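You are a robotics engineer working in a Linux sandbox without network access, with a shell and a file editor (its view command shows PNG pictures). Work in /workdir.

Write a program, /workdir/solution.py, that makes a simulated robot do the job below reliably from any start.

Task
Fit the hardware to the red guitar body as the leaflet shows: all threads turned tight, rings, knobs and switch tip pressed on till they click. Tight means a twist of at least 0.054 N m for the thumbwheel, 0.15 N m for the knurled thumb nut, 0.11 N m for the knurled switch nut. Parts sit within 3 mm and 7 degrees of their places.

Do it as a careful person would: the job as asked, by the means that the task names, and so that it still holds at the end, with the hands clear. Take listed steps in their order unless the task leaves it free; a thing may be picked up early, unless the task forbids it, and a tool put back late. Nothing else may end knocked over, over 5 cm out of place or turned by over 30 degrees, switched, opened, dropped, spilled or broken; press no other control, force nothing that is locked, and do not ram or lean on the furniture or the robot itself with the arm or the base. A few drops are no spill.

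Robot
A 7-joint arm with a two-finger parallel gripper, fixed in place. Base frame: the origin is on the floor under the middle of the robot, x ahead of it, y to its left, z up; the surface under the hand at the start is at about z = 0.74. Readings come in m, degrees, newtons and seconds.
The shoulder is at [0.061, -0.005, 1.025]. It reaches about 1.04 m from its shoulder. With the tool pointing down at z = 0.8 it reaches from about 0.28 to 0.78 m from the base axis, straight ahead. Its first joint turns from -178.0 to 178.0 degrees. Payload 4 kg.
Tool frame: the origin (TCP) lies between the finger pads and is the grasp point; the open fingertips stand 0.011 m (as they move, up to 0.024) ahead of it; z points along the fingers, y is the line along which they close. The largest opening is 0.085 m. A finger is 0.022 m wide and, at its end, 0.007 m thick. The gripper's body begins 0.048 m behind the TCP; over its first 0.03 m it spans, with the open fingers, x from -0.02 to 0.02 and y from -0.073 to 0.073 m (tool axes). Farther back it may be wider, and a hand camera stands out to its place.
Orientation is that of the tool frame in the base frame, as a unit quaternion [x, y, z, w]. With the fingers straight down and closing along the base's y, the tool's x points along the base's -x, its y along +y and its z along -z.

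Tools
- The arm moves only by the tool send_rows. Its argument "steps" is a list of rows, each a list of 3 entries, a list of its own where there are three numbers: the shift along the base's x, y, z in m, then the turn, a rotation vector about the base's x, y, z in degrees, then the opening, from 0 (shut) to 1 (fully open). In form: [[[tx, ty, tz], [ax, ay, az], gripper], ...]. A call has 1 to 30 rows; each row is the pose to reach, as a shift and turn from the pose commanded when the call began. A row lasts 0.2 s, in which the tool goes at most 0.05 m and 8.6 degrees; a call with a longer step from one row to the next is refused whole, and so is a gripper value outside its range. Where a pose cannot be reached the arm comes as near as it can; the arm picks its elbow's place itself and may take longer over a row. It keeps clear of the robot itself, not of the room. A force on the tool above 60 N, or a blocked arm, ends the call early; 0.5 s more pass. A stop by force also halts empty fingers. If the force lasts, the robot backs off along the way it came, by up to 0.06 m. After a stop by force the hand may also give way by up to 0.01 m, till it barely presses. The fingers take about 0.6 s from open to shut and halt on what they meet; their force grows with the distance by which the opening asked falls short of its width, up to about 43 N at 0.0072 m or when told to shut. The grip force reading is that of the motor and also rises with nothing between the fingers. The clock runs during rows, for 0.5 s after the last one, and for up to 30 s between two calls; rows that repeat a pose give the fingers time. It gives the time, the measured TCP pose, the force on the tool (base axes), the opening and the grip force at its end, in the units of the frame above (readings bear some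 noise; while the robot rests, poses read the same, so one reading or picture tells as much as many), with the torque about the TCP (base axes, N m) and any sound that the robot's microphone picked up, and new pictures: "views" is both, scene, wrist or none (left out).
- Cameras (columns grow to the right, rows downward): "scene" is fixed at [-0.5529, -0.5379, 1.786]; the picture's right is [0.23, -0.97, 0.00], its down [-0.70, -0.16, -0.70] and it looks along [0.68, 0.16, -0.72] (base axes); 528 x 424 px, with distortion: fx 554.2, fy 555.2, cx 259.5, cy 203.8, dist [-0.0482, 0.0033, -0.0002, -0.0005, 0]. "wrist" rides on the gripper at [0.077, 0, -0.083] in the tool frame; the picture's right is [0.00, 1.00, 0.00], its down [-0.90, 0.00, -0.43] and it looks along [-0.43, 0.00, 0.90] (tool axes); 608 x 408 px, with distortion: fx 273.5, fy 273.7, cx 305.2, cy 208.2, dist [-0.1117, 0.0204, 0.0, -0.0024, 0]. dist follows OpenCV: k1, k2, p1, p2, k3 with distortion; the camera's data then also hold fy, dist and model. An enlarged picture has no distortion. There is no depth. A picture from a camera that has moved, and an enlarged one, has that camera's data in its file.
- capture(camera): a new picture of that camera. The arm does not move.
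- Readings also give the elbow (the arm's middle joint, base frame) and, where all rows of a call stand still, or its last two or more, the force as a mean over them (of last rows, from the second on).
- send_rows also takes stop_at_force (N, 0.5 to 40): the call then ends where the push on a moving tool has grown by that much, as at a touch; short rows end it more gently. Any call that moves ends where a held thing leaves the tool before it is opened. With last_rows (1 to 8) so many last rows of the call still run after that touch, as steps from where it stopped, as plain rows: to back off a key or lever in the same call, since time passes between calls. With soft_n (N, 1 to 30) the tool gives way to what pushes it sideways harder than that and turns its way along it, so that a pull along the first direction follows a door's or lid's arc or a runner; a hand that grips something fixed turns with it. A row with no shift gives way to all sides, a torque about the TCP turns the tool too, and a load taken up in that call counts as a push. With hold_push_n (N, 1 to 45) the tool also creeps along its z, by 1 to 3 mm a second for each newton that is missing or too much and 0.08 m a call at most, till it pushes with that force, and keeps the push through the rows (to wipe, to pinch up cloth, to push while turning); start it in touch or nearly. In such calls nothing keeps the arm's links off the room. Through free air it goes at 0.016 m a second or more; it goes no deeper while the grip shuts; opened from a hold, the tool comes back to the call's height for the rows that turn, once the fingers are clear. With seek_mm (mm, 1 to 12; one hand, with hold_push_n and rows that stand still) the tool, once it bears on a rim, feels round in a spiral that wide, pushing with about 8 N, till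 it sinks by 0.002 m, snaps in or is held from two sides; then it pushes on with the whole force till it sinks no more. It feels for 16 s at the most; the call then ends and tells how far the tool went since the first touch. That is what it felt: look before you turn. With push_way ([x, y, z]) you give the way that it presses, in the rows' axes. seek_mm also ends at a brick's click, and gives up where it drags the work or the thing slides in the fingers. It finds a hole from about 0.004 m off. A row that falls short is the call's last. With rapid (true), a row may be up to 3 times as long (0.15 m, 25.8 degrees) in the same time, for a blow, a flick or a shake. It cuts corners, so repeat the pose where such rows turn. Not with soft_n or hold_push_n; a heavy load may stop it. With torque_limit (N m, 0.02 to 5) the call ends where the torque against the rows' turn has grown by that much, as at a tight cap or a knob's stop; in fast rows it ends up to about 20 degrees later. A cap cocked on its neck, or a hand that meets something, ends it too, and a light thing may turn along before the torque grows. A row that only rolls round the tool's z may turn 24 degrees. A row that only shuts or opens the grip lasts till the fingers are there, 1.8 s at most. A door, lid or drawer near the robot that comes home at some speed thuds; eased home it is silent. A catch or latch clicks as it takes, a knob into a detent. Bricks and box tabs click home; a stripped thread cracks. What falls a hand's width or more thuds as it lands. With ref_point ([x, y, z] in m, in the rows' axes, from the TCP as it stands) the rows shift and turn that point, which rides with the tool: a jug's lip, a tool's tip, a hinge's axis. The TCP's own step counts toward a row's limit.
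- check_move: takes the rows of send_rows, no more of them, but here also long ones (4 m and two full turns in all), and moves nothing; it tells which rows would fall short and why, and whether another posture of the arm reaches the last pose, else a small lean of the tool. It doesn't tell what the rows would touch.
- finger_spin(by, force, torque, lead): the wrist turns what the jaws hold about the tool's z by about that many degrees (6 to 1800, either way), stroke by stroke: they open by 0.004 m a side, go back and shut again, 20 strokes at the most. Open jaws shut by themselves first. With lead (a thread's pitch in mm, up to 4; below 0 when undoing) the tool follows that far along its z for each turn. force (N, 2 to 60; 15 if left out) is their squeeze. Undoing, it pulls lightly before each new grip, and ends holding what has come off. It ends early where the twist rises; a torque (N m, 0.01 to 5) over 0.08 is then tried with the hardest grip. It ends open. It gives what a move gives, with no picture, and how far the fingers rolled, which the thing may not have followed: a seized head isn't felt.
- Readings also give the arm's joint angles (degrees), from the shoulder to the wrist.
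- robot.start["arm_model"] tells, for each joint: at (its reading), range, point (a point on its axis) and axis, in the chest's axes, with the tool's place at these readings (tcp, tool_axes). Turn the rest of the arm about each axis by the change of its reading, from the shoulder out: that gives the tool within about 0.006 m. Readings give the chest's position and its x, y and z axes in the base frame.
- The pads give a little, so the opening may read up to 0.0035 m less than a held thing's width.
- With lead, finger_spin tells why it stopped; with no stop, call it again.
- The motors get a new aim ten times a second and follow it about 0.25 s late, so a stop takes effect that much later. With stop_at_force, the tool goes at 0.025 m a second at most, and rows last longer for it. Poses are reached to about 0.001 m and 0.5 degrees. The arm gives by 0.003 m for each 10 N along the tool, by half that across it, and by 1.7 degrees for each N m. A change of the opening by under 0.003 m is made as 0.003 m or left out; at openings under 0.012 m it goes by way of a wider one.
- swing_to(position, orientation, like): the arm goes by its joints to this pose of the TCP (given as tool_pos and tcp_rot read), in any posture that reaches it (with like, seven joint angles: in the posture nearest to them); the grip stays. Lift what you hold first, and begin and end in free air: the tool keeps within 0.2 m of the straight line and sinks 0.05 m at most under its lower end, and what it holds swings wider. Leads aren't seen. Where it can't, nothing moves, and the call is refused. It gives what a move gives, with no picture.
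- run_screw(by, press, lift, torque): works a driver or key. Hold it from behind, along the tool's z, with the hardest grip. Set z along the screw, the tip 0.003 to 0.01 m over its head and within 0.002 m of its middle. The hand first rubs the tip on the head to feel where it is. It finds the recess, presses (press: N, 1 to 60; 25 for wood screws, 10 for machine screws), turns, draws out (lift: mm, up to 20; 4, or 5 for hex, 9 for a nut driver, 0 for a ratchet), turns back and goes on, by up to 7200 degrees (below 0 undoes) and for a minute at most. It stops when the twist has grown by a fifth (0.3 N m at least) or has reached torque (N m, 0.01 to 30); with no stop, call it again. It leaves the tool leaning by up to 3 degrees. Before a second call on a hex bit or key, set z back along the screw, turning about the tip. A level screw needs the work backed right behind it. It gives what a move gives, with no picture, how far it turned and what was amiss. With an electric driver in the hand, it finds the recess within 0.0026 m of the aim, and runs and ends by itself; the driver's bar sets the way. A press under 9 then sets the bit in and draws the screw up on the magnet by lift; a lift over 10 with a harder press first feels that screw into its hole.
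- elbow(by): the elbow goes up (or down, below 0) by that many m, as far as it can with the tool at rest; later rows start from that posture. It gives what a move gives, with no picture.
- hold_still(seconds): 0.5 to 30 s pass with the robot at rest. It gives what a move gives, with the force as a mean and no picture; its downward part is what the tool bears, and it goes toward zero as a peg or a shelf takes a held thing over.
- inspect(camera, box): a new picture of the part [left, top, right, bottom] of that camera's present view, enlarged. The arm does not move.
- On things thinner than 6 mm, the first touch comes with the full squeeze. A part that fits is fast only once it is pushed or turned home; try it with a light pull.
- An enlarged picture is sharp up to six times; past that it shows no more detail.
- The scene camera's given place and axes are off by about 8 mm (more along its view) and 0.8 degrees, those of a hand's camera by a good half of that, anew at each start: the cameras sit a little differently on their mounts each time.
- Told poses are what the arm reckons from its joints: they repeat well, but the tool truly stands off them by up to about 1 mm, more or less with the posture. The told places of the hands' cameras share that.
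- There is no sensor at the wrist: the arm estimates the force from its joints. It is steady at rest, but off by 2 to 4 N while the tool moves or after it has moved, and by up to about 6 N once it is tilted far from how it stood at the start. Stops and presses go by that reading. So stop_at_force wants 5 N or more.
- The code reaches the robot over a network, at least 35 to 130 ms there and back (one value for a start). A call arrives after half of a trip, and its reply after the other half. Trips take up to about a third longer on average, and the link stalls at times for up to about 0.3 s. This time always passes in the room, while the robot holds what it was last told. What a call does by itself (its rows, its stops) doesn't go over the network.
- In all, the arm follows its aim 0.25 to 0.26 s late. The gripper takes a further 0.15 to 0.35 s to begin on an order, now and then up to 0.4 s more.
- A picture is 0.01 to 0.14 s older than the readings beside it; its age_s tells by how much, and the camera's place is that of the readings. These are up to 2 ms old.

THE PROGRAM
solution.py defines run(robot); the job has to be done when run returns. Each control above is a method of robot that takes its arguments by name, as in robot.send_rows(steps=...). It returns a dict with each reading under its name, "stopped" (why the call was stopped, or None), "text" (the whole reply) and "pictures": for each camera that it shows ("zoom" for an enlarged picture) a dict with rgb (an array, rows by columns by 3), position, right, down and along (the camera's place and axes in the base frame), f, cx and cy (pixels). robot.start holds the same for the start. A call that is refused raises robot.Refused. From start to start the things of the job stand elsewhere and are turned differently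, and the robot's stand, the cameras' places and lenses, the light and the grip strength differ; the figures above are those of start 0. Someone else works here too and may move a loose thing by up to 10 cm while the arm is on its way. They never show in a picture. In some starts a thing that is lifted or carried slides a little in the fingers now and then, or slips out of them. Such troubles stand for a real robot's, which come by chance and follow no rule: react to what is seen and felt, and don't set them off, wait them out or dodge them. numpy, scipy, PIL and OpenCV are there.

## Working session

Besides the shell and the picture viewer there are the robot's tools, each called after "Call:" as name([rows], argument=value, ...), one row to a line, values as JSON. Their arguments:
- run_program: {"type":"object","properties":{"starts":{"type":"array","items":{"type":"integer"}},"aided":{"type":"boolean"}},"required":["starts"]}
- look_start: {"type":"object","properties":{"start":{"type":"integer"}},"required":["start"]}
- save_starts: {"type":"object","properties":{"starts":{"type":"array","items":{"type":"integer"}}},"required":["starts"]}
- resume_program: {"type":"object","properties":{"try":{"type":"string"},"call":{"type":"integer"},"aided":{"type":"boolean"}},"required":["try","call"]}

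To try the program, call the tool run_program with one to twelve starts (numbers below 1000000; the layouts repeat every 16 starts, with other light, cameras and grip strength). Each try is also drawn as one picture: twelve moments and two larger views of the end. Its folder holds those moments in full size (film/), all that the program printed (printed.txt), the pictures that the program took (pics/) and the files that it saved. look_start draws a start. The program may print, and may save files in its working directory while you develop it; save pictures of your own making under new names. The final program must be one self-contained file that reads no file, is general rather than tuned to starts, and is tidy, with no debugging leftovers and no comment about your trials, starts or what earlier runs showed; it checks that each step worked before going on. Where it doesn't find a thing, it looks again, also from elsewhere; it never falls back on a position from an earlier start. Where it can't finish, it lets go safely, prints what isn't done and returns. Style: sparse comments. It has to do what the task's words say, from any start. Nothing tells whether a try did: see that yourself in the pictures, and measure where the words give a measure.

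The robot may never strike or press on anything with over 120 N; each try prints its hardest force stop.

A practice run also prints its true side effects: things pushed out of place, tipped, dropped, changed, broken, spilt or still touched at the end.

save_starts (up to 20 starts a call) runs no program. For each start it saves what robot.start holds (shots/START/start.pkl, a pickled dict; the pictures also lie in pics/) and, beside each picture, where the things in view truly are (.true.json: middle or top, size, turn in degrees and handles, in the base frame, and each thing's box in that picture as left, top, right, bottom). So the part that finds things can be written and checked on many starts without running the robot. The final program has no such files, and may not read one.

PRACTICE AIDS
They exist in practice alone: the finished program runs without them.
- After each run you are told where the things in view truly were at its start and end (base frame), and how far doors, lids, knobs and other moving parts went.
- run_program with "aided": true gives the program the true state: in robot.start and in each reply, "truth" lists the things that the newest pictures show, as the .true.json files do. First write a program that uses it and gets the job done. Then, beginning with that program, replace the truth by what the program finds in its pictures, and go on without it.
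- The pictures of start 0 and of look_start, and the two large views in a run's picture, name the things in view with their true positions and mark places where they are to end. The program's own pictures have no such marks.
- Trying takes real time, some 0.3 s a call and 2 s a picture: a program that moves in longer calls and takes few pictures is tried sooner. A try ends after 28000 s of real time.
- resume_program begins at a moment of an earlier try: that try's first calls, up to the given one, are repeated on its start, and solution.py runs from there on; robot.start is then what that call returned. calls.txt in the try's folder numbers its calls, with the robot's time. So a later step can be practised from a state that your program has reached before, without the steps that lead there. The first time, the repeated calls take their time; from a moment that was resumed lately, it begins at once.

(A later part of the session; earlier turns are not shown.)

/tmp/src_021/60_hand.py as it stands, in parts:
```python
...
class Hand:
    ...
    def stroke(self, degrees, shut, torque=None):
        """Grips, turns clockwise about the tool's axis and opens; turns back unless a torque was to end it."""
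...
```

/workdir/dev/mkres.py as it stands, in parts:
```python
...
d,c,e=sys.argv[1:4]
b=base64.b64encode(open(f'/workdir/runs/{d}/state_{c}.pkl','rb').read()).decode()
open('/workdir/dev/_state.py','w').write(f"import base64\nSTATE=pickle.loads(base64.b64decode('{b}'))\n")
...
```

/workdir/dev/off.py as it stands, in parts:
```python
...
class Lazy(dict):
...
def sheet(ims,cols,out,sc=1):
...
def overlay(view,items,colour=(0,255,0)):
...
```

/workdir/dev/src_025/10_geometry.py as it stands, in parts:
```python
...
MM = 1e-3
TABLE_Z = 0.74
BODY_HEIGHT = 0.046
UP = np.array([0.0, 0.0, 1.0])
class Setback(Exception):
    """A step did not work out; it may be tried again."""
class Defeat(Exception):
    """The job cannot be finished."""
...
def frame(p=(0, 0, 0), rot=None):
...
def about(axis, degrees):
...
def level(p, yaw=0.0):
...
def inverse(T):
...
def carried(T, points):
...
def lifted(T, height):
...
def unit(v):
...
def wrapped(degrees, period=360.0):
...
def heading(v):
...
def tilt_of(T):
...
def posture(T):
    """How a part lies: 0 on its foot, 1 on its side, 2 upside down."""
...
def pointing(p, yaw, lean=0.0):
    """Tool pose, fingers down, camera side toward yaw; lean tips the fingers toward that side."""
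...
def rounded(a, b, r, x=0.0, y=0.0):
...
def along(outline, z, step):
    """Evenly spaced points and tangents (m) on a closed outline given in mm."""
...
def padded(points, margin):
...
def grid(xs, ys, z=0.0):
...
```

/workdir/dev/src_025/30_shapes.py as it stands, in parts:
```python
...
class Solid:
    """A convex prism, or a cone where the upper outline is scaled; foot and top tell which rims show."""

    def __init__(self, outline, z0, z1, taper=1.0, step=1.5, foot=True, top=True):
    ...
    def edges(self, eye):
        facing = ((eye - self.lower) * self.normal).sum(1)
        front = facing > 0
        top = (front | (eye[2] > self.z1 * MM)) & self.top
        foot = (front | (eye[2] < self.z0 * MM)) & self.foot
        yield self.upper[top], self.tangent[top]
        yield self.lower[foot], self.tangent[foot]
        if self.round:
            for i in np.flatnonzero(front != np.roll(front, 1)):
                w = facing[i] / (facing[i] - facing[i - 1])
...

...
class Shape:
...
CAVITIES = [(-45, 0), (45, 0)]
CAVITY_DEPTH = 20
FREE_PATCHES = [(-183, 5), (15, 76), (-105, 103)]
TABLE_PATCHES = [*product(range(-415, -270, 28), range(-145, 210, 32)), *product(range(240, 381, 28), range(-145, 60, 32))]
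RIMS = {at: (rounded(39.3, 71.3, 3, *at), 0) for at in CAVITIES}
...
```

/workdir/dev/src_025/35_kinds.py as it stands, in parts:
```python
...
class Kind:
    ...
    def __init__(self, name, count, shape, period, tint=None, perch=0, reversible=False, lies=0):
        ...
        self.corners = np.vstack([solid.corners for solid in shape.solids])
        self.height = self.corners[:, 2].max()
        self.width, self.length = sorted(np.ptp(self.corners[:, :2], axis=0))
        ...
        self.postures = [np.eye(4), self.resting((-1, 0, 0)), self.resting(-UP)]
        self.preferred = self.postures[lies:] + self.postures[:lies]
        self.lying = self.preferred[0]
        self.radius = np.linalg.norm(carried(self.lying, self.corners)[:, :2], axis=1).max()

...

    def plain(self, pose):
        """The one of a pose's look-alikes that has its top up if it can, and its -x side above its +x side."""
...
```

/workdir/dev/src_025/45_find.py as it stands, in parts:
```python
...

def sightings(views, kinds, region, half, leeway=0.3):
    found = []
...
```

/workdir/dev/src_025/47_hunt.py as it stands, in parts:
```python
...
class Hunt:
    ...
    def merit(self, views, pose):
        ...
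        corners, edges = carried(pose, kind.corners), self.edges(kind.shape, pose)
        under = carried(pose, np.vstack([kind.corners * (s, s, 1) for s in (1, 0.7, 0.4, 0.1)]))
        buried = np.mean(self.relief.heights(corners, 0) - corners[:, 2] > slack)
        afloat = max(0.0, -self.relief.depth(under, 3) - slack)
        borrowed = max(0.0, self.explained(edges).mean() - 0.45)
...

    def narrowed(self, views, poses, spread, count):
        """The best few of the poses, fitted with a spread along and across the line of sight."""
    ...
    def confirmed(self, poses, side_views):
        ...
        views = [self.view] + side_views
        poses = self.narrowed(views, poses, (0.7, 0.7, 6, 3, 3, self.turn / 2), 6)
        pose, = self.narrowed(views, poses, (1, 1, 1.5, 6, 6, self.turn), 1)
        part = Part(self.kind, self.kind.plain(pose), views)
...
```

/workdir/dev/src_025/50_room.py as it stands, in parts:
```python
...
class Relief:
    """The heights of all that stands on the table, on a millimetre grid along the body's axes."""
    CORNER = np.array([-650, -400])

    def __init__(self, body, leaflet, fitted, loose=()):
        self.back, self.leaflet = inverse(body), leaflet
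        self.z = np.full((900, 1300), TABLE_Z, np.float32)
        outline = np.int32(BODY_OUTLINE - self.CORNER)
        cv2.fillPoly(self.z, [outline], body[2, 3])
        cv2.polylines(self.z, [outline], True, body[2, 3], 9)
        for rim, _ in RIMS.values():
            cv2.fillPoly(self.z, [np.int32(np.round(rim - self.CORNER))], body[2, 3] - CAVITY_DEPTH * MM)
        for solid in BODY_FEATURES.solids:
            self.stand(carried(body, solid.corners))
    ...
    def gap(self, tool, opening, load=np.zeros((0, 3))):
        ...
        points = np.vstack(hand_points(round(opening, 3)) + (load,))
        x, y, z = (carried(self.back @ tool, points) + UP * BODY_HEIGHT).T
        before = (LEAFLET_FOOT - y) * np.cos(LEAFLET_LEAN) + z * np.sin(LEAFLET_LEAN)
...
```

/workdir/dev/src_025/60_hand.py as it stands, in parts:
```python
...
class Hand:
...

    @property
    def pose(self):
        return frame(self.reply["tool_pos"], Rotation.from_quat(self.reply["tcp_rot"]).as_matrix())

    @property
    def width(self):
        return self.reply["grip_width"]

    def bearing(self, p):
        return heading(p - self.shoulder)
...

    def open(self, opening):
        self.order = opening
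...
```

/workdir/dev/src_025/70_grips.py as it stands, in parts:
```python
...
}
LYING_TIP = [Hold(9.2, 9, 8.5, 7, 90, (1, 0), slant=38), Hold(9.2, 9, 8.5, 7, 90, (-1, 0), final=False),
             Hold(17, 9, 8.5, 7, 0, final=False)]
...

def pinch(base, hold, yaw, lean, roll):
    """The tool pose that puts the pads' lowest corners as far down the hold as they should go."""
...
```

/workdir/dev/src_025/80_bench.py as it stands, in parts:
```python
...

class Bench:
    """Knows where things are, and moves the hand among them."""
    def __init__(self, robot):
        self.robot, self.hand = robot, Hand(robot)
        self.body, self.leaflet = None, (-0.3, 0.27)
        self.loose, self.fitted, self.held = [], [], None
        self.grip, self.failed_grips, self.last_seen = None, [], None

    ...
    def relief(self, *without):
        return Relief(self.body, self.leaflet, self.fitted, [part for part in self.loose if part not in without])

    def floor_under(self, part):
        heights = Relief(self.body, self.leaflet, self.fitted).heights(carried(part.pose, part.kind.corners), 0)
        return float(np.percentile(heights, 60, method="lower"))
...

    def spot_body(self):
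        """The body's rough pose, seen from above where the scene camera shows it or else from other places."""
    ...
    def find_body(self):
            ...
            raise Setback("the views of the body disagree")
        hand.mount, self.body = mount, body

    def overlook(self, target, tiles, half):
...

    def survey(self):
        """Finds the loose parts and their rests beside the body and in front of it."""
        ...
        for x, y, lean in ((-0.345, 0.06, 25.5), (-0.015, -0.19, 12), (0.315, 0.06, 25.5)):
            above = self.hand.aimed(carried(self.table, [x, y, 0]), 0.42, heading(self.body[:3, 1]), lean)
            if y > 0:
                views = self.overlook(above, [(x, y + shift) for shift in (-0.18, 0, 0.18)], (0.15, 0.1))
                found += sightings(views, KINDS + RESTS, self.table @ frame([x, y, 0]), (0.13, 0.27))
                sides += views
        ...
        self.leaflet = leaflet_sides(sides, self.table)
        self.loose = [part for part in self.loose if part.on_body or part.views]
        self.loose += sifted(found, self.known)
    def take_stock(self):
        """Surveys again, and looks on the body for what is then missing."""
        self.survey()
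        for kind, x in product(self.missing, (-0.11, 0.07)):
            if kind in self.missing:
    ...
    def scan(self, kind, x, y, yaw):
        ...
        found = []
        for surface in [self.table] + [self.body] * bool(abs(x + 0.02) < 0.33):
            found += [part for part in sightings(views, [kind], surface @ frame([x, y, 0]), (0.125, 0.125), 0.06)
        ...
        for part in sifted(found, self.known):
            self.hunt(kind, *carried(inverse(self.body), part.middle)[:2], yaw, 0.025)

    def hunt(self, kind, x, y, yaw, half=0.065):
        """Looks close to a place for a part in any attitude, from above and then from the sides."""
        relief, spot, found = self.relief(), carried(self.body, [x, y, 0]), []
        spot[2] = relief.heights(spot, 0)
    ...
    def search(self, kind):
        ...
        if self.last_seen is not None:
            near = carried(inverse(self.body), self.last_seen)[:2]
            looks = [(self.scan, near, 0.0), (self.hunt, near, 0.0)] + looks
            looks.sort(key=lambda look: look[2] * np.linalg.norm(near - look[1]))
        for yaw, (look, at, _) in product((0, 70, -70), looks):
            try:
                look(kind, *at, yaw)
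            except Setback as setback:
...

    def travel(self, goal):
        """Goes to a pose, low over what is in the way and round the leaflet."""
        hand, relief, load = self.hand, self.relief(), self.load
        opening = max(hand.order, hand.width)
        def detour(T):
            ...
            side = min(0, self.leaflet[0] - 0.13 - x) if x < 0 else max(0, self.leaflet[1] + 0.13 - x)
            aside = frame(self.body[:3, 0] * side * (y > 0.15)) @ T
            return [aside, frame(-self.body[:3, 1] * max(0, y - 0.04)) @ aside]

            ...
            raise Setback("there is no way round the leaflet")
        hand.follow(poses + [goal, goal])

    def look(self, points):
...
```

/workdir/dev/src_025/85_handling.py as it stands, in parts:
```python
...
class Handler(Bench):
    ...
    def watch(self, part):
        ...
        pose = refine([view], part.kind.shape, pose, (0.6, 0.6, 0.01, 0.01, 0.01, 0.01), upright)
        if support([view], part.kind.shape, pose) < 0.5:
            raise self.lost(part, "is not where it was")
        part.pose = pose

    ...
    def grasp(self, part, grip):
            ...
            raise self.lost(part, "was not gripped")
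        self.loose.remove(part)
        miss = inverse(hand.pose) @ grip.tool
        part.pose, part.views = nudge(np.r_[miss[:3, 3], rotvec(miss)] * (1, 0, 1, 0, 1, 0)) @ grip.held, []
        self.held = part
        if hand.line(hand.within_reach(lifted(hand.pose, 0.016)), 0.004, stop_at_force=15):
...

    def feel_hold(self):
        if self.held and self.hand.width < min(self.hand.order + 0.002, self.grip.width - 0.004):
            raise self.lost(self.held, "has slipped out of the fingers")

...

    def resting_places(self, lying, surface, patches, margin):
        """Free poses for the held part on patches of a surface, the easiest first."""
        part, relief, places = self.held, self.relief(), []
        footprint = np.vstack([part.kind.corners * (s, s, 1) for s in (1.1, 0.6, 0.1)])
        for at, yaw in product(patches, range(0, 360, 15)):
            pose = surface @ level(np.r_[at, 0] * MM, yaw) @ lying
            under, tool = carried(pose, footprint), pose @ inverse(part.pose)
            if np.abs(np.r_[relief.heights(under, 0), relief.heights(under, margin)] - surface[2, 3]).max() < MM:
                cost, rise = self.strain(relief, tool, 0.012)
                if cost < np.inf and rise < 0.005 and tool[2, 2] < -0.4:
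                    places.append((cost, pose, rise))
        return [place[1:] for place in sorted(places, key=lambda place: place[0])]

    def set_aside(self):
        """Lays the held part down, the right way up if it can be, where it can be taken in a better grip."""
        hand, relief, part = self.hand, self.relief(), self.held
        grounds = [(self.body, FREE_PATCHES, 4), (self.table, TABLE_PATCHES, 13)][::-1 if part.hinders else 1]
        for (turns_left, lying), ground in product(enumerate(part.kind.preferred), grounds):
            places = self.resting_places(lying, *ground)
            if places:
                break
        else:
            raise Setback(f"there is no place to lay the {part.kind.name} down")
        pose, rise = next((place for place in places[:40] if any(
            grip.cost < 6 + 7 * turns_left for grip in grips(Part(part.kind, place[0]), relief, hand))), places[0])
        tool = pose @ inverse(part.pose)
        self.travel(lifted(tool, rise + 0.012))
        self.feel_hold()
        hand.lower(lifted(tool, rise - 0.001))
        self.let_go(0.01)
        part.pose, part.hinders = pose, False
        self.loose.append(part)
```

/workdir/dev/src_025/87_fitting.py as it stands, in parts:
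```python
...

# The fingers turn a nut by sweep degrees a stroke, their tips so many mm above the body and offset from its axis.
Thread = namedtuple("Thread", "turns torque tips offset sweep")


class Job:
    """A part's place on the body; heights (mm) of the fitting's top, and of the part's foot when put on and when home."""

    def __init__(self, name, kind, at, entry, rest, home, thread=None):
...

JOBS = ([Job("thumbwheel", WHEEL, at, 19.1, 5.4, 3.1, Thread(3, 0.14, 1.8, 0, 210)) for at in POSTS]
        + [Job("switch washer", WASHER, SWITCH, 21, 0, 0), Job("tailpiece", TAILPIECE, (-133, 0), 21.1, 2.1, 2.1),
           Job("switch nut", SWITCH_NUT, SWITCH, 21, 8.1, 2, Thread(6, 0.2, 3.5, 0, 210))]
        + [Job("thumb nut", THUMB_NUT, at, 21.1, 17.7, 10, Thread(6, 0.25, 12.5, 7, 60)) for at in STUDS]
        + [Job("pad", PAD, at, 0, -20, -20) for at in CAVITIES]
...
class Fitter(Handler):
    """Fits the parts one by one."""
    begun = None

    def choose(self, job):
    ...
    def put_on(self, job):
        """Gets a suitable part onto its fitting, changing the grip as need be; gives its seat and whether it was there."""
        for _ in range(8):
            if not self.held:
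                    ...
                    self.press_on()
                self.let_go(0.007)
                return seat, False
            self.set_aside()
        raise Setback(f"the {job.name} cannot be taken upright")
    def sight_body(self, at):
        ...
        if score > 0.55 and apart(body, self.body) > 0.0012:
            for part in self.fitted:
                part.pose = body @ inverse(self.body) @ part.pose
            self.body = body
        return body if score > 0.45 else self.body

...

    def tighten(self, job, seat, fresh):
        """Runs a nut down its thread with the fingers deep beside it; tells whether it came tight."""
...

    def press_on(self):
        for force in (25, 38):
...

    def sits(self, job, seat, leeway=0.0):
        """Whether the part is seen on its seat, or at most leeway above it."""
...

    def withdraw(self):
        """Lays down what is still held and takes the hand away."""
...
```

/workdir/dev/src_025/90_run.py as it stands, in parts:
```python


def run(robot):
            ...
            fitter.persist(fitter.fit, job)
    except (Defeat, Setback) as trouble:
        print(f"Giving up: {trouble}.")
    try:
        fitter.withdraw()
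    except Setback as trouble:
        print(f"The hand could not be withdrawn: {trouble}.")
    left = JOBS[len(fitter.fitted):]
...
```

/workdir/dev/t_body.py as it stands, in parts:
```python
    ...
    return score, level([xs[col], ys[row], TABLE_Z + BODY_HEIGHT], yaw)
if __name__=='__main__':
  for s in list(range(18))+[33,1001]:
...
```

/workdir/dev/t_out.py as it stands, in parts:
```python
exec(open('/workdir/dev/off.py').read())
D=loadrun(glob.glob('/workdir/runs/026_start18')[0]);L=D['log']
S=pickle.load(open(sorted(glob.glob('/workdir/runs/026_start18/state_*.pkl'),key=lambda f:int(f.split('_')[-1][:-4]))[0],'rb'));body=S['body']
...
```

View /workdir/v/a.png

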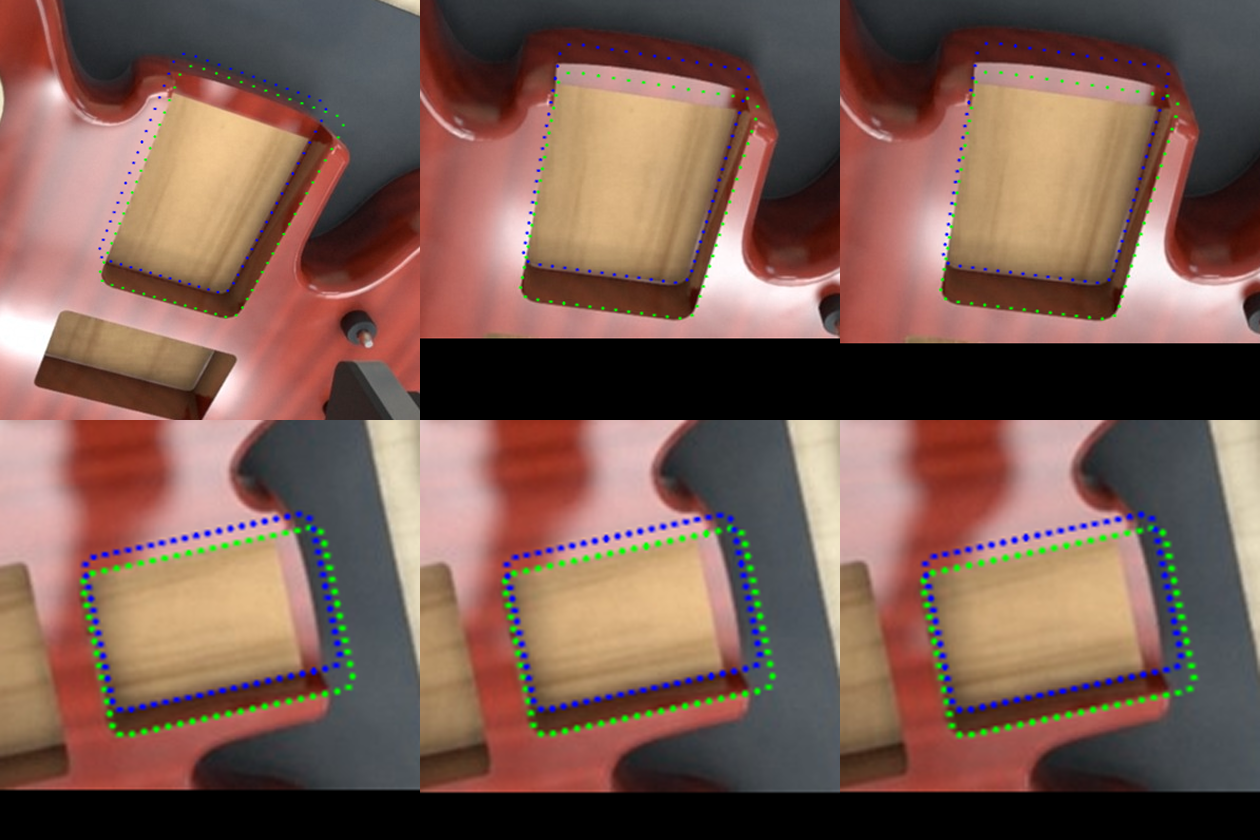

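```bash
cd /workdir
python3 - <<'E'
exec(open('dev/sub.py').read())
sub('src/30_shapes.py',
('''    """A convex prism, or a cone where the upper outline is scaled; foot and top tell which rims show."""
''','''    """A convex prism, or a cone where the upper outline is scaled.

    Foot tells whether the lower rim shows, and top whether the upper one is sharp enough to show from above.
    """
'''),
('''        front = facing > 0
        top = (front | (eye[2] > self.z1 * MM)) & self.top
''','''        front, from_side = facing > 0, abs(unit(eye)[2]) < 0.6
        top = (front | (eye[2] > self.z1 * MM)) & (self.top or unit(eye)[2] < 0.6)
'''),
('        if self.round:\n','        if self.round or from_side:\n'),
('CAVITY_DEPTH = 20\n','CAVITY_DEPTH = 20\nNECK_POCKET = rounded(78, 54, 4, 119, 0), -16\n'),
)
sub('src/35_kinds.py',
('''        self.preferred = self.postures[lies:] + self.postures[:lies]
''','''        self.preferred = self.postures[lies:] + self.postures[:lies]
'''),
('''    def plain(self, pose):''','''    def tipped(self, lying):
        """A pose from which it falls into a posture, over an edge along its length."""
        return self.resting((about(1, 32) @ lying)[2, :3])

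    def plain(self, pose):'''))
sub('src/50_room.py',
('''    """The heights of all that stands on the table, on a millimetre grid along the body's axes."""''','''    """The heights of all that stands on the table, on a millimetre grid."""'''),
('''    def __init__(self, body, leaflet, fitted, loose=()):
        self.back, self.leaflet = inverse(body), leaflet
''','''    def __init__(self, table, leaflet, body, fitted, loose=()):
        self.back, self.leaflet = inverse(table), leaflet
'''),
('''        outline = np.int32(BODY_OUTLINE - self.CORNER)
''','''        outline = self.cells(carried(body, along(BODY_OUTLINE, 0, 3)[0]))
'''),
('''        for rim, _ in RIMS.values():
            cv2.fillPoly(self.z, [np.int32(np.round(rim - self.CORNER))], body[2, 3] - CAVITY_DEPTH * MM)
''','''        for rim, z in [NECK_POCKET] + [(rim, -CAVITY_DEPTH) for rim, _ in RIMS.values()]:
            cv2.fillPoly(self.z, [self.cells(carried(body, along(rim, 0, 1)[0]))], body[2, 3] + z * MM)
'''),
('(carried(self.back @ tool, points) + UP * BODY_HEIGHT).T','carried(self.back @ tool, points).T'))
sub('src/60_hand.py',
('''    def bearing(self, p):''','''    @property
    def flipped(self):
        """Whether the wrist has come to bend the other way, which leaves its last joint little room."""
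        return self.reply["joint angles"][5] < 0

    def bearing(self, p):'''),
('''    def open(self, opening):''','''    def unflip(self):
        """Swings the wrist back to its usual posture, high above the table."""
        self.line(self.within_reach(lifted(self.pose, TABLE_Z + 0.36 - self.pose[2, 3])))
        bearing = self.bearing(self.pose[:3, 3])
        place = carried(level(np.r_[self.shoulder[:2], TABLE_Z + 0.36], bearing), [0.43, 0, 0])
        self.line(frame(place, self.pose[:3, :3]))
        self.swing(pointing(place, bearing, 35))

    def open(self, opening):'''))
between('src/70_grips.py','LYING_TIP =','def pinch','''TUMBLED_HOLDS = {
    (TIP, 1): [Hold(9.2, 9, 8.5, 7, 90, (1, 0), slant=38), Hold(9.2, 9, 8.5, 7, 90, (-1, 0), final=False),
               Hold(17, 9, 8.5, 7, 0, final=False)],
    (TAILPIECE, 1): spread_along(14.5, 18.4, 13, 6, 16) + [Hold(58.2, 18.4, 14, 6, 90, (6, 0), final=False)]
    + [Hold(7.8, 18.4, 14, 9, 0, (-3.4, y), final=False) for y in (-43, 43)],
    (TAILPIECE, 2): spread_along(18.4, 14.5, 9, 5, 16, 30, 43),
    (BRIDGE, 1): spread_along(12, 11.9, 10, 5, 18, 36),
    (BRIDGE, 2): spread_along(12, 12.8, 9.5, 5, 18, 36),
}
LEANS = (0, 10, 20, 30, 38, 46, 54, 60, 64, -15, -30)
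Grip = namedtuple("Grip", "tool held width opening bite risk cost final")


def holds_of(part):
    kind, lies = part.kind, posture(part.pose)
    if (kind, lies) in TUMBLED_HOLDS:
        return TUMBLED_HOLDS[kind, lies]
    if lies == 0:
        return HOLDS[kind]
    width, length, height = kind.width / MM, kind.length / MM, kind.height / MM
    if lies == 2:
        return [Hold(length, height, height - 1.5, height / 2, 90 if kind.period else None, final=False)]
    x = np.clip(12 - height / 2, 1, height / 2 + 3)
    return [Hold(length, width, min(width - 1.5, width / 2 + 10), width / 2 + 2.5, 90, (at, 0), final=False)
            for at in (x, -x)]


def held_by_end(kind, held):
    """Whether a part that is too long for the jaws can be laid down with the fingers beyond the body's edge."""
    reach = carried(inverse(held), UP * (fingertip(kind.width) - 0.005))[1]
    return kind in (TAILPIECE, BRIDGE) and abs(reach) > kind.length / 2 - 0.0105


def regrips(kind, held, width):
    """How often a part so held must be laid down and taken again, a quarter turn each time."""
    points = np.vstack(hand_points(round(width, 3)))
    for count, lying in enumerate(kind.preferred):
        tool = lying @ inverse(held)
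        if (tool[2, 2] < -0.42 and carried(tool, points)[:, 2].min() > -0.0045
                or held_by_end(kind, held) and (kind.tipped(lying) @ inverse(held))[2, 2] < -0.42):
            return count + 1
    return 3


''')
sub('src/80_bench.py',
('''        self.body, self.leaflet = None, (-0.3, 0.27)
        self.loose, self.fitted, self.held = [], [], None
''','''        self.table, self.body, self.leaflet = None, None, (-0.3, 0.27)
        self.loose, self.fitted, self.held, self.placed = [], [], None, None
'''),
('''    @property
    def table(self):
        return lifted(self.body, -BODY_HEIGHT)

''',''),
('''        return Relief(self.body, self.leaflet, self.fitted, [part for part in self.loose if part not in without])
''','''        loose = [part for part in self.loose if part not in without]
        return Relief(self.table, self.leaflet, self.body, self.fitted, loose)
'''),
('Relief(self.body, self.leaflet, self.fitted).heights(','self.relief(*self.loose).heights('),
('''        hand.mount, self.body = mount, body
''','''        hand.mount, self.body, self.table = mount, body, lifted(body, -BODY_HEIGHT)

    def move_body(self, body):
        """Takes a new pose for the body, and for all that it carries."""
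        for part in self.fitted + [part for part in self.loose if part.on_body] + [self.placed] * bool(self.placed):
            part.pose = body @ inverse(self.body) @ part.pose
        self.body = body

    def check_body(self):
        """Looks at the whole body, and follows it if it has slid."""
        fittings = np.array([np.r_[at, 0] * MM for at in FITTINGS])
        self.travel(self.viewpoint(carried(self.body, [-0.03, -0.02, 0]), 0.33, 0, 22))
        view = self.look(carried(self.body, padded(fittings, 0.03)))
        found = locate_body(view, self.body, heights=(0, 7))[1]
        guesses = self.body, level(np.r_[found[:2, 3], self.body[2, 3]], heading(found[:3, 0]))
        view.screens = []
        fits = [refine([view], BODY_FEATURES, guess, (1.5, 1.5, 0.01, 0.01, 0.01, 0.6)) for guess in guesses]
        score, body = max(((support([view], BODY_FEATURES, fit), fit) for fit in fits), key=lambda fit: fit[0])
        slid = np.linalg.norm(carried(body - self.body, fittings), axis=1).max()
        if slid > 0.0015 and score > max(0.45, support([view], BODY_FEATURES, self.body) + 0.1):
            self.move_body(body)
'''),
('0.42, heading(self.body[:3, 1]), lean)','0.42, heading(self.table[:3, 1]), lean)'),
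('[self.table] + [self.body] * bool(','[self.table] + [lifted(self.table, BODY_HEIGHT)] * bool('),
('self.hunt(kind, *carried(inverse(self.body), part.middle)','self.hunt(kind, *carried(inverse(self.table), part.middle)'),
('self.relief(), carried(self.body, [x, y, 0]), []','self.relief(), carried(self.table, [x, y, 0]), []'),
('''            near = carried(inverse(self.body), self.last_seen)[:2]
            looks = [(self.scan, near, 0.0), (self.hunt, near, 0.0)] + looks
            looks.sort(key=lambda look: look[2] * np.linalg.norm(near - look[1]))
        for yaw, (look, at, _) in product((0, 70, -70), looks):
            try:
''','''            near = carried(inverse(self.table), self.last_seen)[:2]
            looks = [(self.scan, near, 0.0), (self.hunt, near, 0.0)] + looks
            looks.sort(key=lambda look: look[2] * np.linalg.norm(near - look[1]))
        rounds = sorted(product((0, 70, -70), enumerate(looks)), key=lambda r: r[1][0] * (5 if r[0] else 1))
        for yaw, (_, (look, at, _)) in rounds:
            self.mind_time()
            try:
'''),
('''    def spot_body(self):''','''    def mind_time(self):
        if self.hand.reply["clock"] > PATIENCE:
            raise Defeat("it takes too long")

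    def spot_body(self):'''),
('''class Bench:''','''PATIENCE = 9000  # seconds


class Bench:'''),
('''    def travel(self, goal):
        """Goes to a pose, low over what is in the way and round the leaflet."""
''','''    def route(self, goal):
        """The way to a pose, low over what is in the way and round the leaflet."""
'''),
('frame(self.body[:3, 0] * side','frame(self.table[:3, 0] * side'),
('frame(-self.body[:3, 1] * max','frame(-self.table[:3, 1] * max'),
('''        hand.follow(poses + [goal, goal])
''','''        return poses + [goal, goal]

    def travel(self, goal):
        hand = self.hand
        for _ in range(2):
            if hand.flipped and not self.held:
                hand.unflip()
            hand.follow(self.route(goal))
            if self.held or not hand.flipped:
                return
'''))
sub('src/85_handling.py',
('''        if support([view], part.kind.shape, pose) < 0.5:
            raise self.lost(part, "is not where it was")
''','''        afloat = (len(part.views) < 3 and not part.kind.perch
                  and self.relief(part).depth(carried(pose, part.kind.inside), 3) < -0.003)
        if afloat or support([view], part.kind.shape, pose) < 0.5:
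            raise self.lost(part, "is not where it was")
'''),
('''    def feel_hold(self):
        if self.held and self.hand.width < min(self.hand.order + 0.002, self.grip.width - 0.004):
''','''    @property
    def slipped(self):
        return self.held and self.hand.width < min(self.hand.order + 0.002, self.grip.width - 0.004)

    def feel_hold(self):
        if self.slipped:
'''))
between('src/85_handling.py','    def resting_places',None,'''    def resting_places(self, lying, surface, patches, margin):
        """Free poses for the held part on patches of a surface, the easiest first."""
        part, relief, places = self.held, self.relief(), []
        footprint = part.kind.inside * (1.1, 1.1, 1)
        for at, yaw in product(patches, range(0, 360, 15)):
            pose = surface @ level(np.r_[at, 0] * MM, yaw) @ lying
            under, tool = carried(pose, footprint), pose @ inverse(part.pose)
            if np.abs(np.r_[relief.heights(under, 0), relief.heights(under, margin)] - surface[2, 3]).max() < MM:
                cost, rise = self.strain(relief, tool, 0.012)
                if cost < np.inf and rise < 0.005 and tool[2, 2] < -0.4:
                    places.append((cost, pose, rise))
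        return [place[1:] for place in sorted(places, key=lambda place: place[0])]

    def topple(self, lying):
        """Lets the held part fall into a posture at the body's edge, with the lower finger beyond that edge."""
        hand, relief, part, top = self.hand, self.relief(), self.held, self.body[2, 3]
        tipped, half = part.kind.tipped(lying), part.kind.length / 2
        if not held_by_end(part.kind, part.pose) or (tipped @ inverse(part.pose))[2, 2] > -0.4:
            return False
        end = np.sign(inverse(part.pose)[1, 3] - 0.02 * part.pose[2, 1] * -1)
        room = grid(np.linspace(-0.025, 0.025, 11), np.linspace(-half - 0.008, half, 23) * end).reshape(-1, 3)
        bearing, places = room[:, 1] * end < 0.008, []
        for (point, tangent), turn, inset in product(zip(*along(BODY_OUTLINE, 0, 15)), (0, -15, 15), (0.021, 0.016)):
            place = self.body @ level(point, heading(tangent * end) + turn + 180) @ frame([0, -inset * end, 0])
            heights = relief.heights(carried(place, room), 0) - top
            if heights.max() < MM and heights[bearing].min() > -MM:
                cost, rise = self.strain(relief, place @ tipped @ inverse(part.pose), 0.024)
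                if cost < np.inf and rise == 0:
                    places.append((cost - 100 * inset, place))
        for _, place in sorted(places, key=lambda place: place[0])[:10]:
            tool = place @ tipped @ inverse(part.pose)
            if hand.keeps_clear(lifted(tool, 0.012)):
                self.lay(tool, -0.003, 0.024)
                self.last_seen = place[:3, 3]
                return True
        return False

    def lay(self, tool, height, gap):
        """Lowers the held part till it touches, or to a height above a pose, and lets go."""
        self.travel(lifted(tool, height + 0.014))
        self.feel_hold()
        self.hand.lower(lifted(tool, height))
        self.let_go(gap)

    def set_aside(self):
        """Lays the held part down, the right way up if it can be, where it can be taken in a better grip."""
        part = self.held
        grounds = [(self.body, FREE_PATCHES, 4), (self.table, TABLE_PATCHES, 13)][::-1 if part.hinders else 1]
        for turns_left, lying in enumerate(part.kind.preferred):
            places = self.resting_places(lying, *grounds[0]) or self.resting_places(lying, *grounds[1])
            if places:
                break
            if self.topple(lying):
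                return
        else:
            raise Setback(f"there is no place to lay the {part.kind.name} down")
        relief = self.relief()
        pose, rise = next((place for place in places[:40] if any(
            grip.cost < 6 + 7 * turns_left for grip in grips(Part(part.kind, place[0]), relief, self.hand))), places[0])
        self.lay(pose @ inverse(part.pose), rise - 0.001, 0.01)
        part.pose, part.hinders = pose, False
        self.loose.append(part)
''')
sub('src/85_handling.py',('end = np.sign(inverse(part.pose)[1, 3] - 0.02 * part.pose[2, 1] * -1)','end = np.sign(pinched(part.kind, part.pose))'))
sub('src/70_grips.py',('''def held_by_end(kind, held):
    """Whether a part that is too long for the jaws can be laid down with the fingers beyond the body's edge."""
    reach = carried(inverse(held), UP * (fingertip(kind.width) - 0.005))[1]
    return kind in (TAILPIECE, BRIDGE) and abs(reach) > kind.length / 2 - 0.0105
''','''def pinched(kind, held):
    """Where along its length the pads hold a part."""
    return carried(inverse(held), UP * (fingertip(kind.width) - 0.005))[1]


def held_by_end(kind, held):
    """Whether a part that is too long for the jaws can be laid down with the fingers beyond the body's edge."""
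    return kind in (TAILPIECE, BRIDGE) and abs(pinched(kind, held)) > kind.length / 2 - 0.011
'''))
sub('src/35_kinds.py',('''        self.height = self.corners''','''        self.inside = np.vstack([self.corners * (s, s, 1) for s in (1, 0.7, 0.4, 0.1)])
        self.height = self.corners'''))
sub('src/47_hunt.py',('''        under = carried(pose, np.vstack([kind.corners * (s, s, 1) for s in (1, 0.7, 0.4, 0.1)]))
''',''),('self.relief.depth(under, 3)','self.relief.depth(carried(pose, kind.inside), 3)'))

sub('src/87_fitting.py',
('''# The fingers turn a nut by sweep degrees a stroke, their tips so many mm above the body and offset from its axis.
Thread = namedtuple("Thread", "turns torque tips offset sweep")
''','''# The fingers turn a nut by sweep degrees a stroke, their tips so many mm above the body and offset from its axis.
Stroke = namedtuple("Stroke", "tips offset sweep")
Thread = namedtuple("Thread", "turns torque first last")
WHEEL_THREAD = Thread(3, 0.14, Stroke(1.8, 0, 210), Stroke(1.8, 0, 210))
SWITCH_THREAD = Thread(6, 0.2, Stroke(3.5, 0, 210), Stroke(3.5, 0, 210))
STUD_THREAD = Thread(6, 0.25, Stroke(18.2, 0, 210), Stroke(12.5, 3, 34))
'''),
('Thread(3, 0.14, 1.8, 0, 210))','WHEEL_THREAD)'),('Thread(6, 0.2, 3.5, 0, 210))','SWITCH_THREAD)'),('Thread(6, 0.25, 12.5, 7, 60))','STUD_THREAD)'),
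('''    begun = None
''',''),
('''        """Gets a suitable part onto its fitting, changing the grip as need be; gives its seat and whether it was there."""
        for _ in range(8):''','''        """Gets a suitable part onto its fitting, changing the grip as need be; tells whether it was not there yet."""
        for _ in range(10):'''),
('''                    self.loose.remove(part)
                    return seat, True
''','''                    self.loose.remove(part)
                    self.placed, part.pose = part, seat
                    return False
'''),
('''                self.let_go(0.007)
                return seat, False
''','''                self.placed = Part(job.kind, seat)
                self.let_go(0.007)
                return True
'''),
('''            for part in self.fitted:
                part.pose = body @ inverse(self.body) @ part.pose
            self.body = body
''','''            self.move_body(body)
'''))
between('src/87_fitting.py','    def tighten(self','    def press_on','''    def tighten(self, job, fresh):
        """Runs a nut down its thread in long strokes, then with the fingers deep beside it till it is tight."""
        hand, across = self.hand, self.body[:3, 1]
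        turns, _, first, last = job.thread
        wide, shut = job.kind.width + 0.007, job.kind.width - 0.003

        def tool(stroke, turn):
            axis = np.r_[self.placed.pose[:2, 3], self.body[2, 3] + stroke.tips * MM + fingertip(job.kind.width)]
            return level(axis, turn) @ pointing(across * np.copysign(stroke.offset * MM, job.at[1]), heading(across))

        def turning(stroke, turn):
            now = wrapped(heading(hand.pose[:3, 0]) - heading(across))
            return [tool(stroke, a) for a in np.linspace(now, turn, max(3, int(abs(turn - now) / 23) + 2))]

        def twist(stroke, **limit):
            hand.roll(turning(stroke, stroke.sweep / 2), wide)
            return hand.roll(turning(stroke, -stroke.sweep / 2), shut, **limit)

        def get_round(stroke):
            hand.order = wide
            self.travel(lifted(tool(stroke, 0), 0.025))
            hand.settle(lifted(tool(stroke, 0), 0.019))
            return hand.lower(tool(stroke, 0)) < 0.002
        left, tight = 360 * turns, False
        if not get_round(first if fresh else last):
            return False
        if fresh:
            for _ in range(int(0.8 * left / first.sweep)):
                twist(first)
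                left -= first.sweep
            if first != last:
                hand.roll(turning(first, 0), wide)
                if not get_round(last):
                    return False
        for count in range(360 * turns // last.sweep + 15):
            if twist(last, torque_limit=0.33) or count >= left // last.sweep:
                turn = 6 + (10 if last.offset else 15) * (1 - count % 3)
                hand.roll(turning(last, turn), wide)
                tight = all(self.wring(job, tool(last, turn)) for _ in range(2))
                if tight:
                    break
        hand.line(lifted(hand.pose, 0.035), 0.01)
        hand.ask("elbow", by=0.2)
        return tight

''')
between('src/87_fitting.py','    def sits(self','    def withdraw','''    def sits(self, job, leeway=0.0):
        """Whether the placed part is seen on its seat, or at most leeway above it."""
        for yaw in (0, 50, -50):
            if yaw > 0:
                self.check_body()
            seat = self.placed.pose
            if yaw:
                self.travel(self.viewpoint(seat[:3, 3], 0.19, yaw, 0))
            view = self.view_of(seat, job.kind, 0.012)
            view.screens.append((CAVITY_WALLS, self.body))
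            pose = refine([view], job.kind.shape, lifted(seat, leeway / 2), (0.4, 0.4, 2.5, 1, 1, 0.5))
            x, y, z = carried(inverse(seat), pose[:3, 3])
            if (support([view], job.kind.shape, pose) > 0.6 and np.hypot(x, y) < 0.0025
                    and -0.003 < z < leeway + 0.0025 and tilt_of(pose) < 5):
                return True
        return False

    def fit(self, job):
        hand = self.hand
        fresh = not self.placed and self.put_on(job)
        part, seen = self.placed, bool(self.placed.views)
        if job.press and not hand.clicked and (seen or self.sits(job, 0.005)):
            self.press(job, part.pose)
        fast = self.tighten(job, fresh) if job.thread else hand.clicked or not job.press
        if fast and job.kind is THUMB_NUT:
            self.check_body()
        done = fast and (self.tamp(job, part.pose) if job.kind is PAD else seen or self.sits(job))
        self.placed = None
        if not done:
            raise self.lost(part, "is not in its place")
        self.fitted.append(part)
        hand.clicked = False

    def recover(self):
        """Comes free after a setback."""
        hand = self.hand
        if self.grip:
            self.failed_grips.append(self.grip.tool)
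        hand.unload()
        if self.slipped:
            print(f"Also, {self.lost(self.held, 'has slipped out of the fingers')}.")
        if self.held:
            hand.line(hand.within_reach(lifted(hand.pose, 0.01)), 0.01)
        else:
            self.let_go()
        if hand.flipped:
            hand.unflip()
        if self.loose and not self.held:
            self.check_body()

    def persist(self, step, *arguments):
        """Repeats a step after setbacks, now and then taking stock of the whole bench."""
        for attempt in range(16):
            self.mind_time()
            try:
                if attempt:
                    self.recover()
                if attempt % 5 == 4 and self.loose and not (self.held or self.placed):
                    self.take_stock()
                return step(*arguments)
            except Setback as setback:
                print(f"Setback: {setback}.")
        raise Defeat("too many setbacks in a row")

''')
E
./mk.sh && echo ok
```

```text
ok
```

```bash
cd /workdir; python3 - <<'E'
exec(open('dev/sub.py').read())
sub('src/87_fitting.py',
('max(3, int(abs(turn - now) / 23) + 2))]','3 + int(abs(turn - now) / (8 if stroke.offset else 23)))]'))
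sub('src/85_handling.py',('''            if self.topple(lying):
                return
''','''            if self.topple(lying):
                return self.search(part.kind)
'''))
sub('src/90_run.py',('    except Setback as trouble:\n        print(f"The hand','    except (Defeat, Setback) as trouble:\n        print(f"The hand'))
sub('src/80_bench.py',
('''    def survey(self):''','''    def survey(self, kinds=KINDS + RESTS):'''),
('sightings(views, KINDS + RESTS,','sightings(views, kinds,'),
('if part.on_body or part.views]','if part.on_body or part.views or part.kind not in kinds]'),
('''        self.survey()
        for kind, x in product(self.missing, (-0.11, 0.07)):''','''        kinds = [kind for kind in KINDS if kind not in self.missing]
        self.survey(kinds + RESTS)
        for kind, x in product(kinds, (-0.11, 0.07)):'''))
sub('src/47_hunt.py',
('''    def narrowed(self''','''    def grounded(self, pose):
        """Poses flat on the ground that the view could take for this one."""
        kind, middle = self.kind, carried(pose, UP * self.kind.height / 2)
        if kind.period:
            yaw = heading(pose[:3, 1]) - 90
        else:
            yaw = heading(pose[:3, 2])
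        floors = np.percentile(self.relief.heights(carried(pose, kind.inside), 0), (30, 80), method="lower")
        for floor, lying, turn in product(set(floors.round(3)), kind.postures[:3 - kind.reversible], (0, 180)):
            if not turn or posture(lying) == 1 and not kind.reversible or kind.period == 360:
                z = floor + (lying @ kind.middle)[2, 3]
                spot = self.eye + (middle - self.eye) * (z - self.eye[2]) / (middle[2] - self.eye[2])
                yield level(np.r_[spot[:2], floor], yaw + turn) @ lying

    def narrowed(self'''),
('''        poses = self.narrowed(views, poses, (0.7, 0.7, 6, 3, 3, self.turn / 2), 6)
''','''        flat = distinct(self.kind, [flat for pose in poses[:4] for flat in self.grounded(pose)], 16)
        poses = (self.narrowed(views, poses, (0.7, 0.7, 6, 3, 3, self.turn / 2), 5)
                 + self.narrowed(views, flat, (2, 2, 1, 1, 1, self.turn), 3))
'''))
E
cat > dev/t_h18.py <<'E'
exec(open('/workdir/dev/off.py').read())
def bench_state(d,c):
    S=pickle.load(open(f'/workdir/runs/{d}/state_{c}.pkl','rb'));K={k.name:k for k in KINDS+RESTS}
    P={g:[Part(K[a[0]],a[1]) for a in S['parts'][g]] for g in('loose','fitted')}
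    return S,P['loose'],P['fitted']
def rel(b,P):
    Q=inverse(b)@P;return f"{Q[:3,3]*1e3} z{Q[:3,2]} y{Q[:3,1]}"
if __name__=='__main__':
  L={c:Lazy(e) for c,e in pickle.load(open('/workdir/v/l18.pkl','rb')).items()}
  S,loose,fitted=bench_state('026_start18',174);body=S['body'];kind=TAILPIECE
  loose=[p for p in loose if p.kind is not kind]
  relief=Relief(lifted(body,-BODY_HEIGHT),S['leaflet'],body,fitted,loose)
  known=[(p.kind.shape,p.pose) for p in loose+fitted]+[(BODY_FEATURES,body)]
  ims=[];C=sorted(L)
  for a in(212,221,635,324-21,327):
    a=min(C,key=lambda c:abs(c-a));i=C.index(a);V=[L[k]['view'] for k in C[i:i+3]];print(C[i:i+3])
    h=Hunt(V[0],kind,relief,known);spot=carried(body,{212:[-.1336,0,0],221:[-.15,-.01,0],635:[-.1336,0,0],303:[-.02,.12,0],327:[-.02,-.14,-.046]}.get(a,[-.1336,0,0]))
    t=time.time();poses=next(h.suspects(spot,.065),None);print(time.time()-t)
    if not poses: continue
    for p in poses[:3]: print(rel(body,p),round(h.merit(V[:1],p),2),[round(float(support([v],kind.shape,p)),2) for v in V])
    t=time.time();part=h.confirmed(poses,V[1:]);print('=>',time.time()-t,rel(body,part.pose),part.score,[round(float(support([v],kind.shape,part.pose)),2) for v in V])
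    ims+=[overlay(v,[(kind.shape,part.pose)]) for v in V]
  sheet(ims[:9],3,'/workdir/v/a.png',.85)
E
timeout 400 python3 dev/t_h18.py
```

```text
[212, 215, 218]
10.112520217895508
[-143.46   -0.36   -1.42] z[-1.   -0.    0.02] y[-0.   -1.   -0.04] 0.85 [0.9, 0.27, 0.25]
[-150.83    2.56   11.52] z[ 1.    0.   -0.07] y[-0.02  0.95 -0.32] 0.8 [0.85, 0.19, 0.24]
[-143.42    0.21    0.9 ] z[-1.   -0.01  0.03] y[ 0.02 -0.91  0.41] 0.76 [0.88, 0.24, 0.23]
=> 4.158968687057495 [-142.98   -0.73    9.08] z[-1.    0.    0.01] y[-0.   -1.   -0.03] 0.4313676395327483 [0.85, 0.3, 0.31]
[221, 224, 227]
12.576768636703491
[-142.7    -0.62   -2.45] z[-1.   -0.    0.02] y[ 0.01 -0.97  0.24] 0.75 [0.87, 0.25, 0.16]
[-142.06    4.02   -3.89] z[-1.   -0.01 -0.03] y[-0.01 -0.89  0.45] 0.63 [0.81, 0.24, 0.18]
[-141.64    0.35  -21.06] z[-1.   -0.   -0.03] y[-0.   -0.97  0.25] 0.35 [0.74, 0.17, 0.12]
=> 3.2620980739593506 [-141.6    -1.25   10.26] z[-1.   -0.01 -0.1 ] y[ 0.01 -1.    0.01] 0.45831786626254273 [0.64, 0.53, 0.38]
[635, 639, 642]
10.622366189956665
[-142.94   -2.05    2.45] z[-1.    0.    0.03] y[-0.02 -0.84 -0.54] 0.73 [0.88, 0.21, 0.15]
[-151.59    1.42   -3.37] z[ 1.   -0.01 -0.09] y[ 0.    1.   -0.09] 0.67 [0.77, 0.2, 0.21]
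[-138.96   -2.7    14.46] z[-1.    0.    0.02] y[-0.02 -0.72 -0.69] 0.67 [0.76, 0.2, 0.15]
=> 3.601116895675659 [-142.64   -1.75    8.94] z[-1.   -0.   -0.03] y[ 0. -1.  0.] 0.4896872937748444 [0.84, 0.51, 0.29]
[304, 307, 310]
11.364817380905151
[327, 330, 333]
12.811857223510742
```

View /workdir/v/a.png

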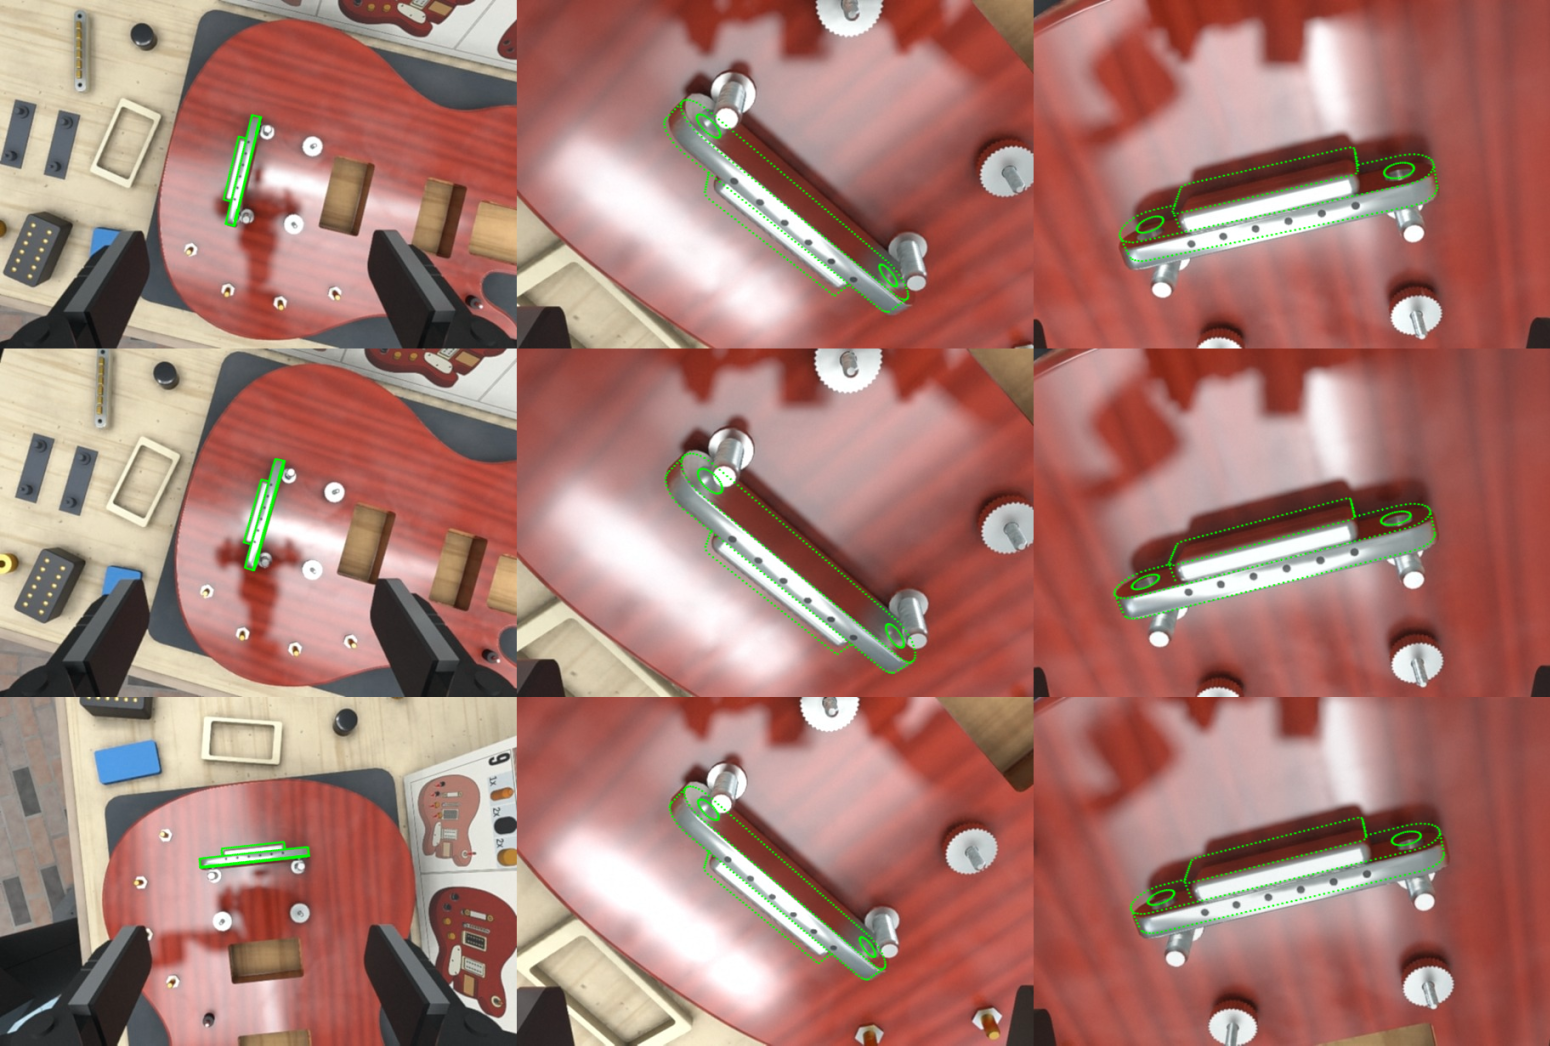

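```bash
cd /workdir; cat > dev/t_tp.py <<'E'
__name__='x';exec(open('/workdir/dev/t_h18.py').read())
L={c:Lazy(e) for c,e in pickle.load(open('/workdir/v/l18.pkl','rb')).items()}
S,loose,fitted=bench_state('026_start18',174);body=S['body']
ims=[]
for c in(218,215,199):
    im=L[c]['view'].rgb
    ims.append(cv2.resize(im[130:330,80:500] if c==218 else im[90:390,150:490] if c==215 else im[30:330,200:420],None,fx=2.2,fy=2.2,interpolation=cv2.INTER_CUBIC))
o=np.zeros((1100,1240,3),np.uint8);o[:440,:924]=ims[0];o[440:,:748]=ims[1];o[440:,748:748+484]=ims[2];cv2.imwrite('/workdir/v/a.png',o[:,:,::-1])
E
timeout 100 python3 dev/t_tp.py
```

```text
(no output)
```

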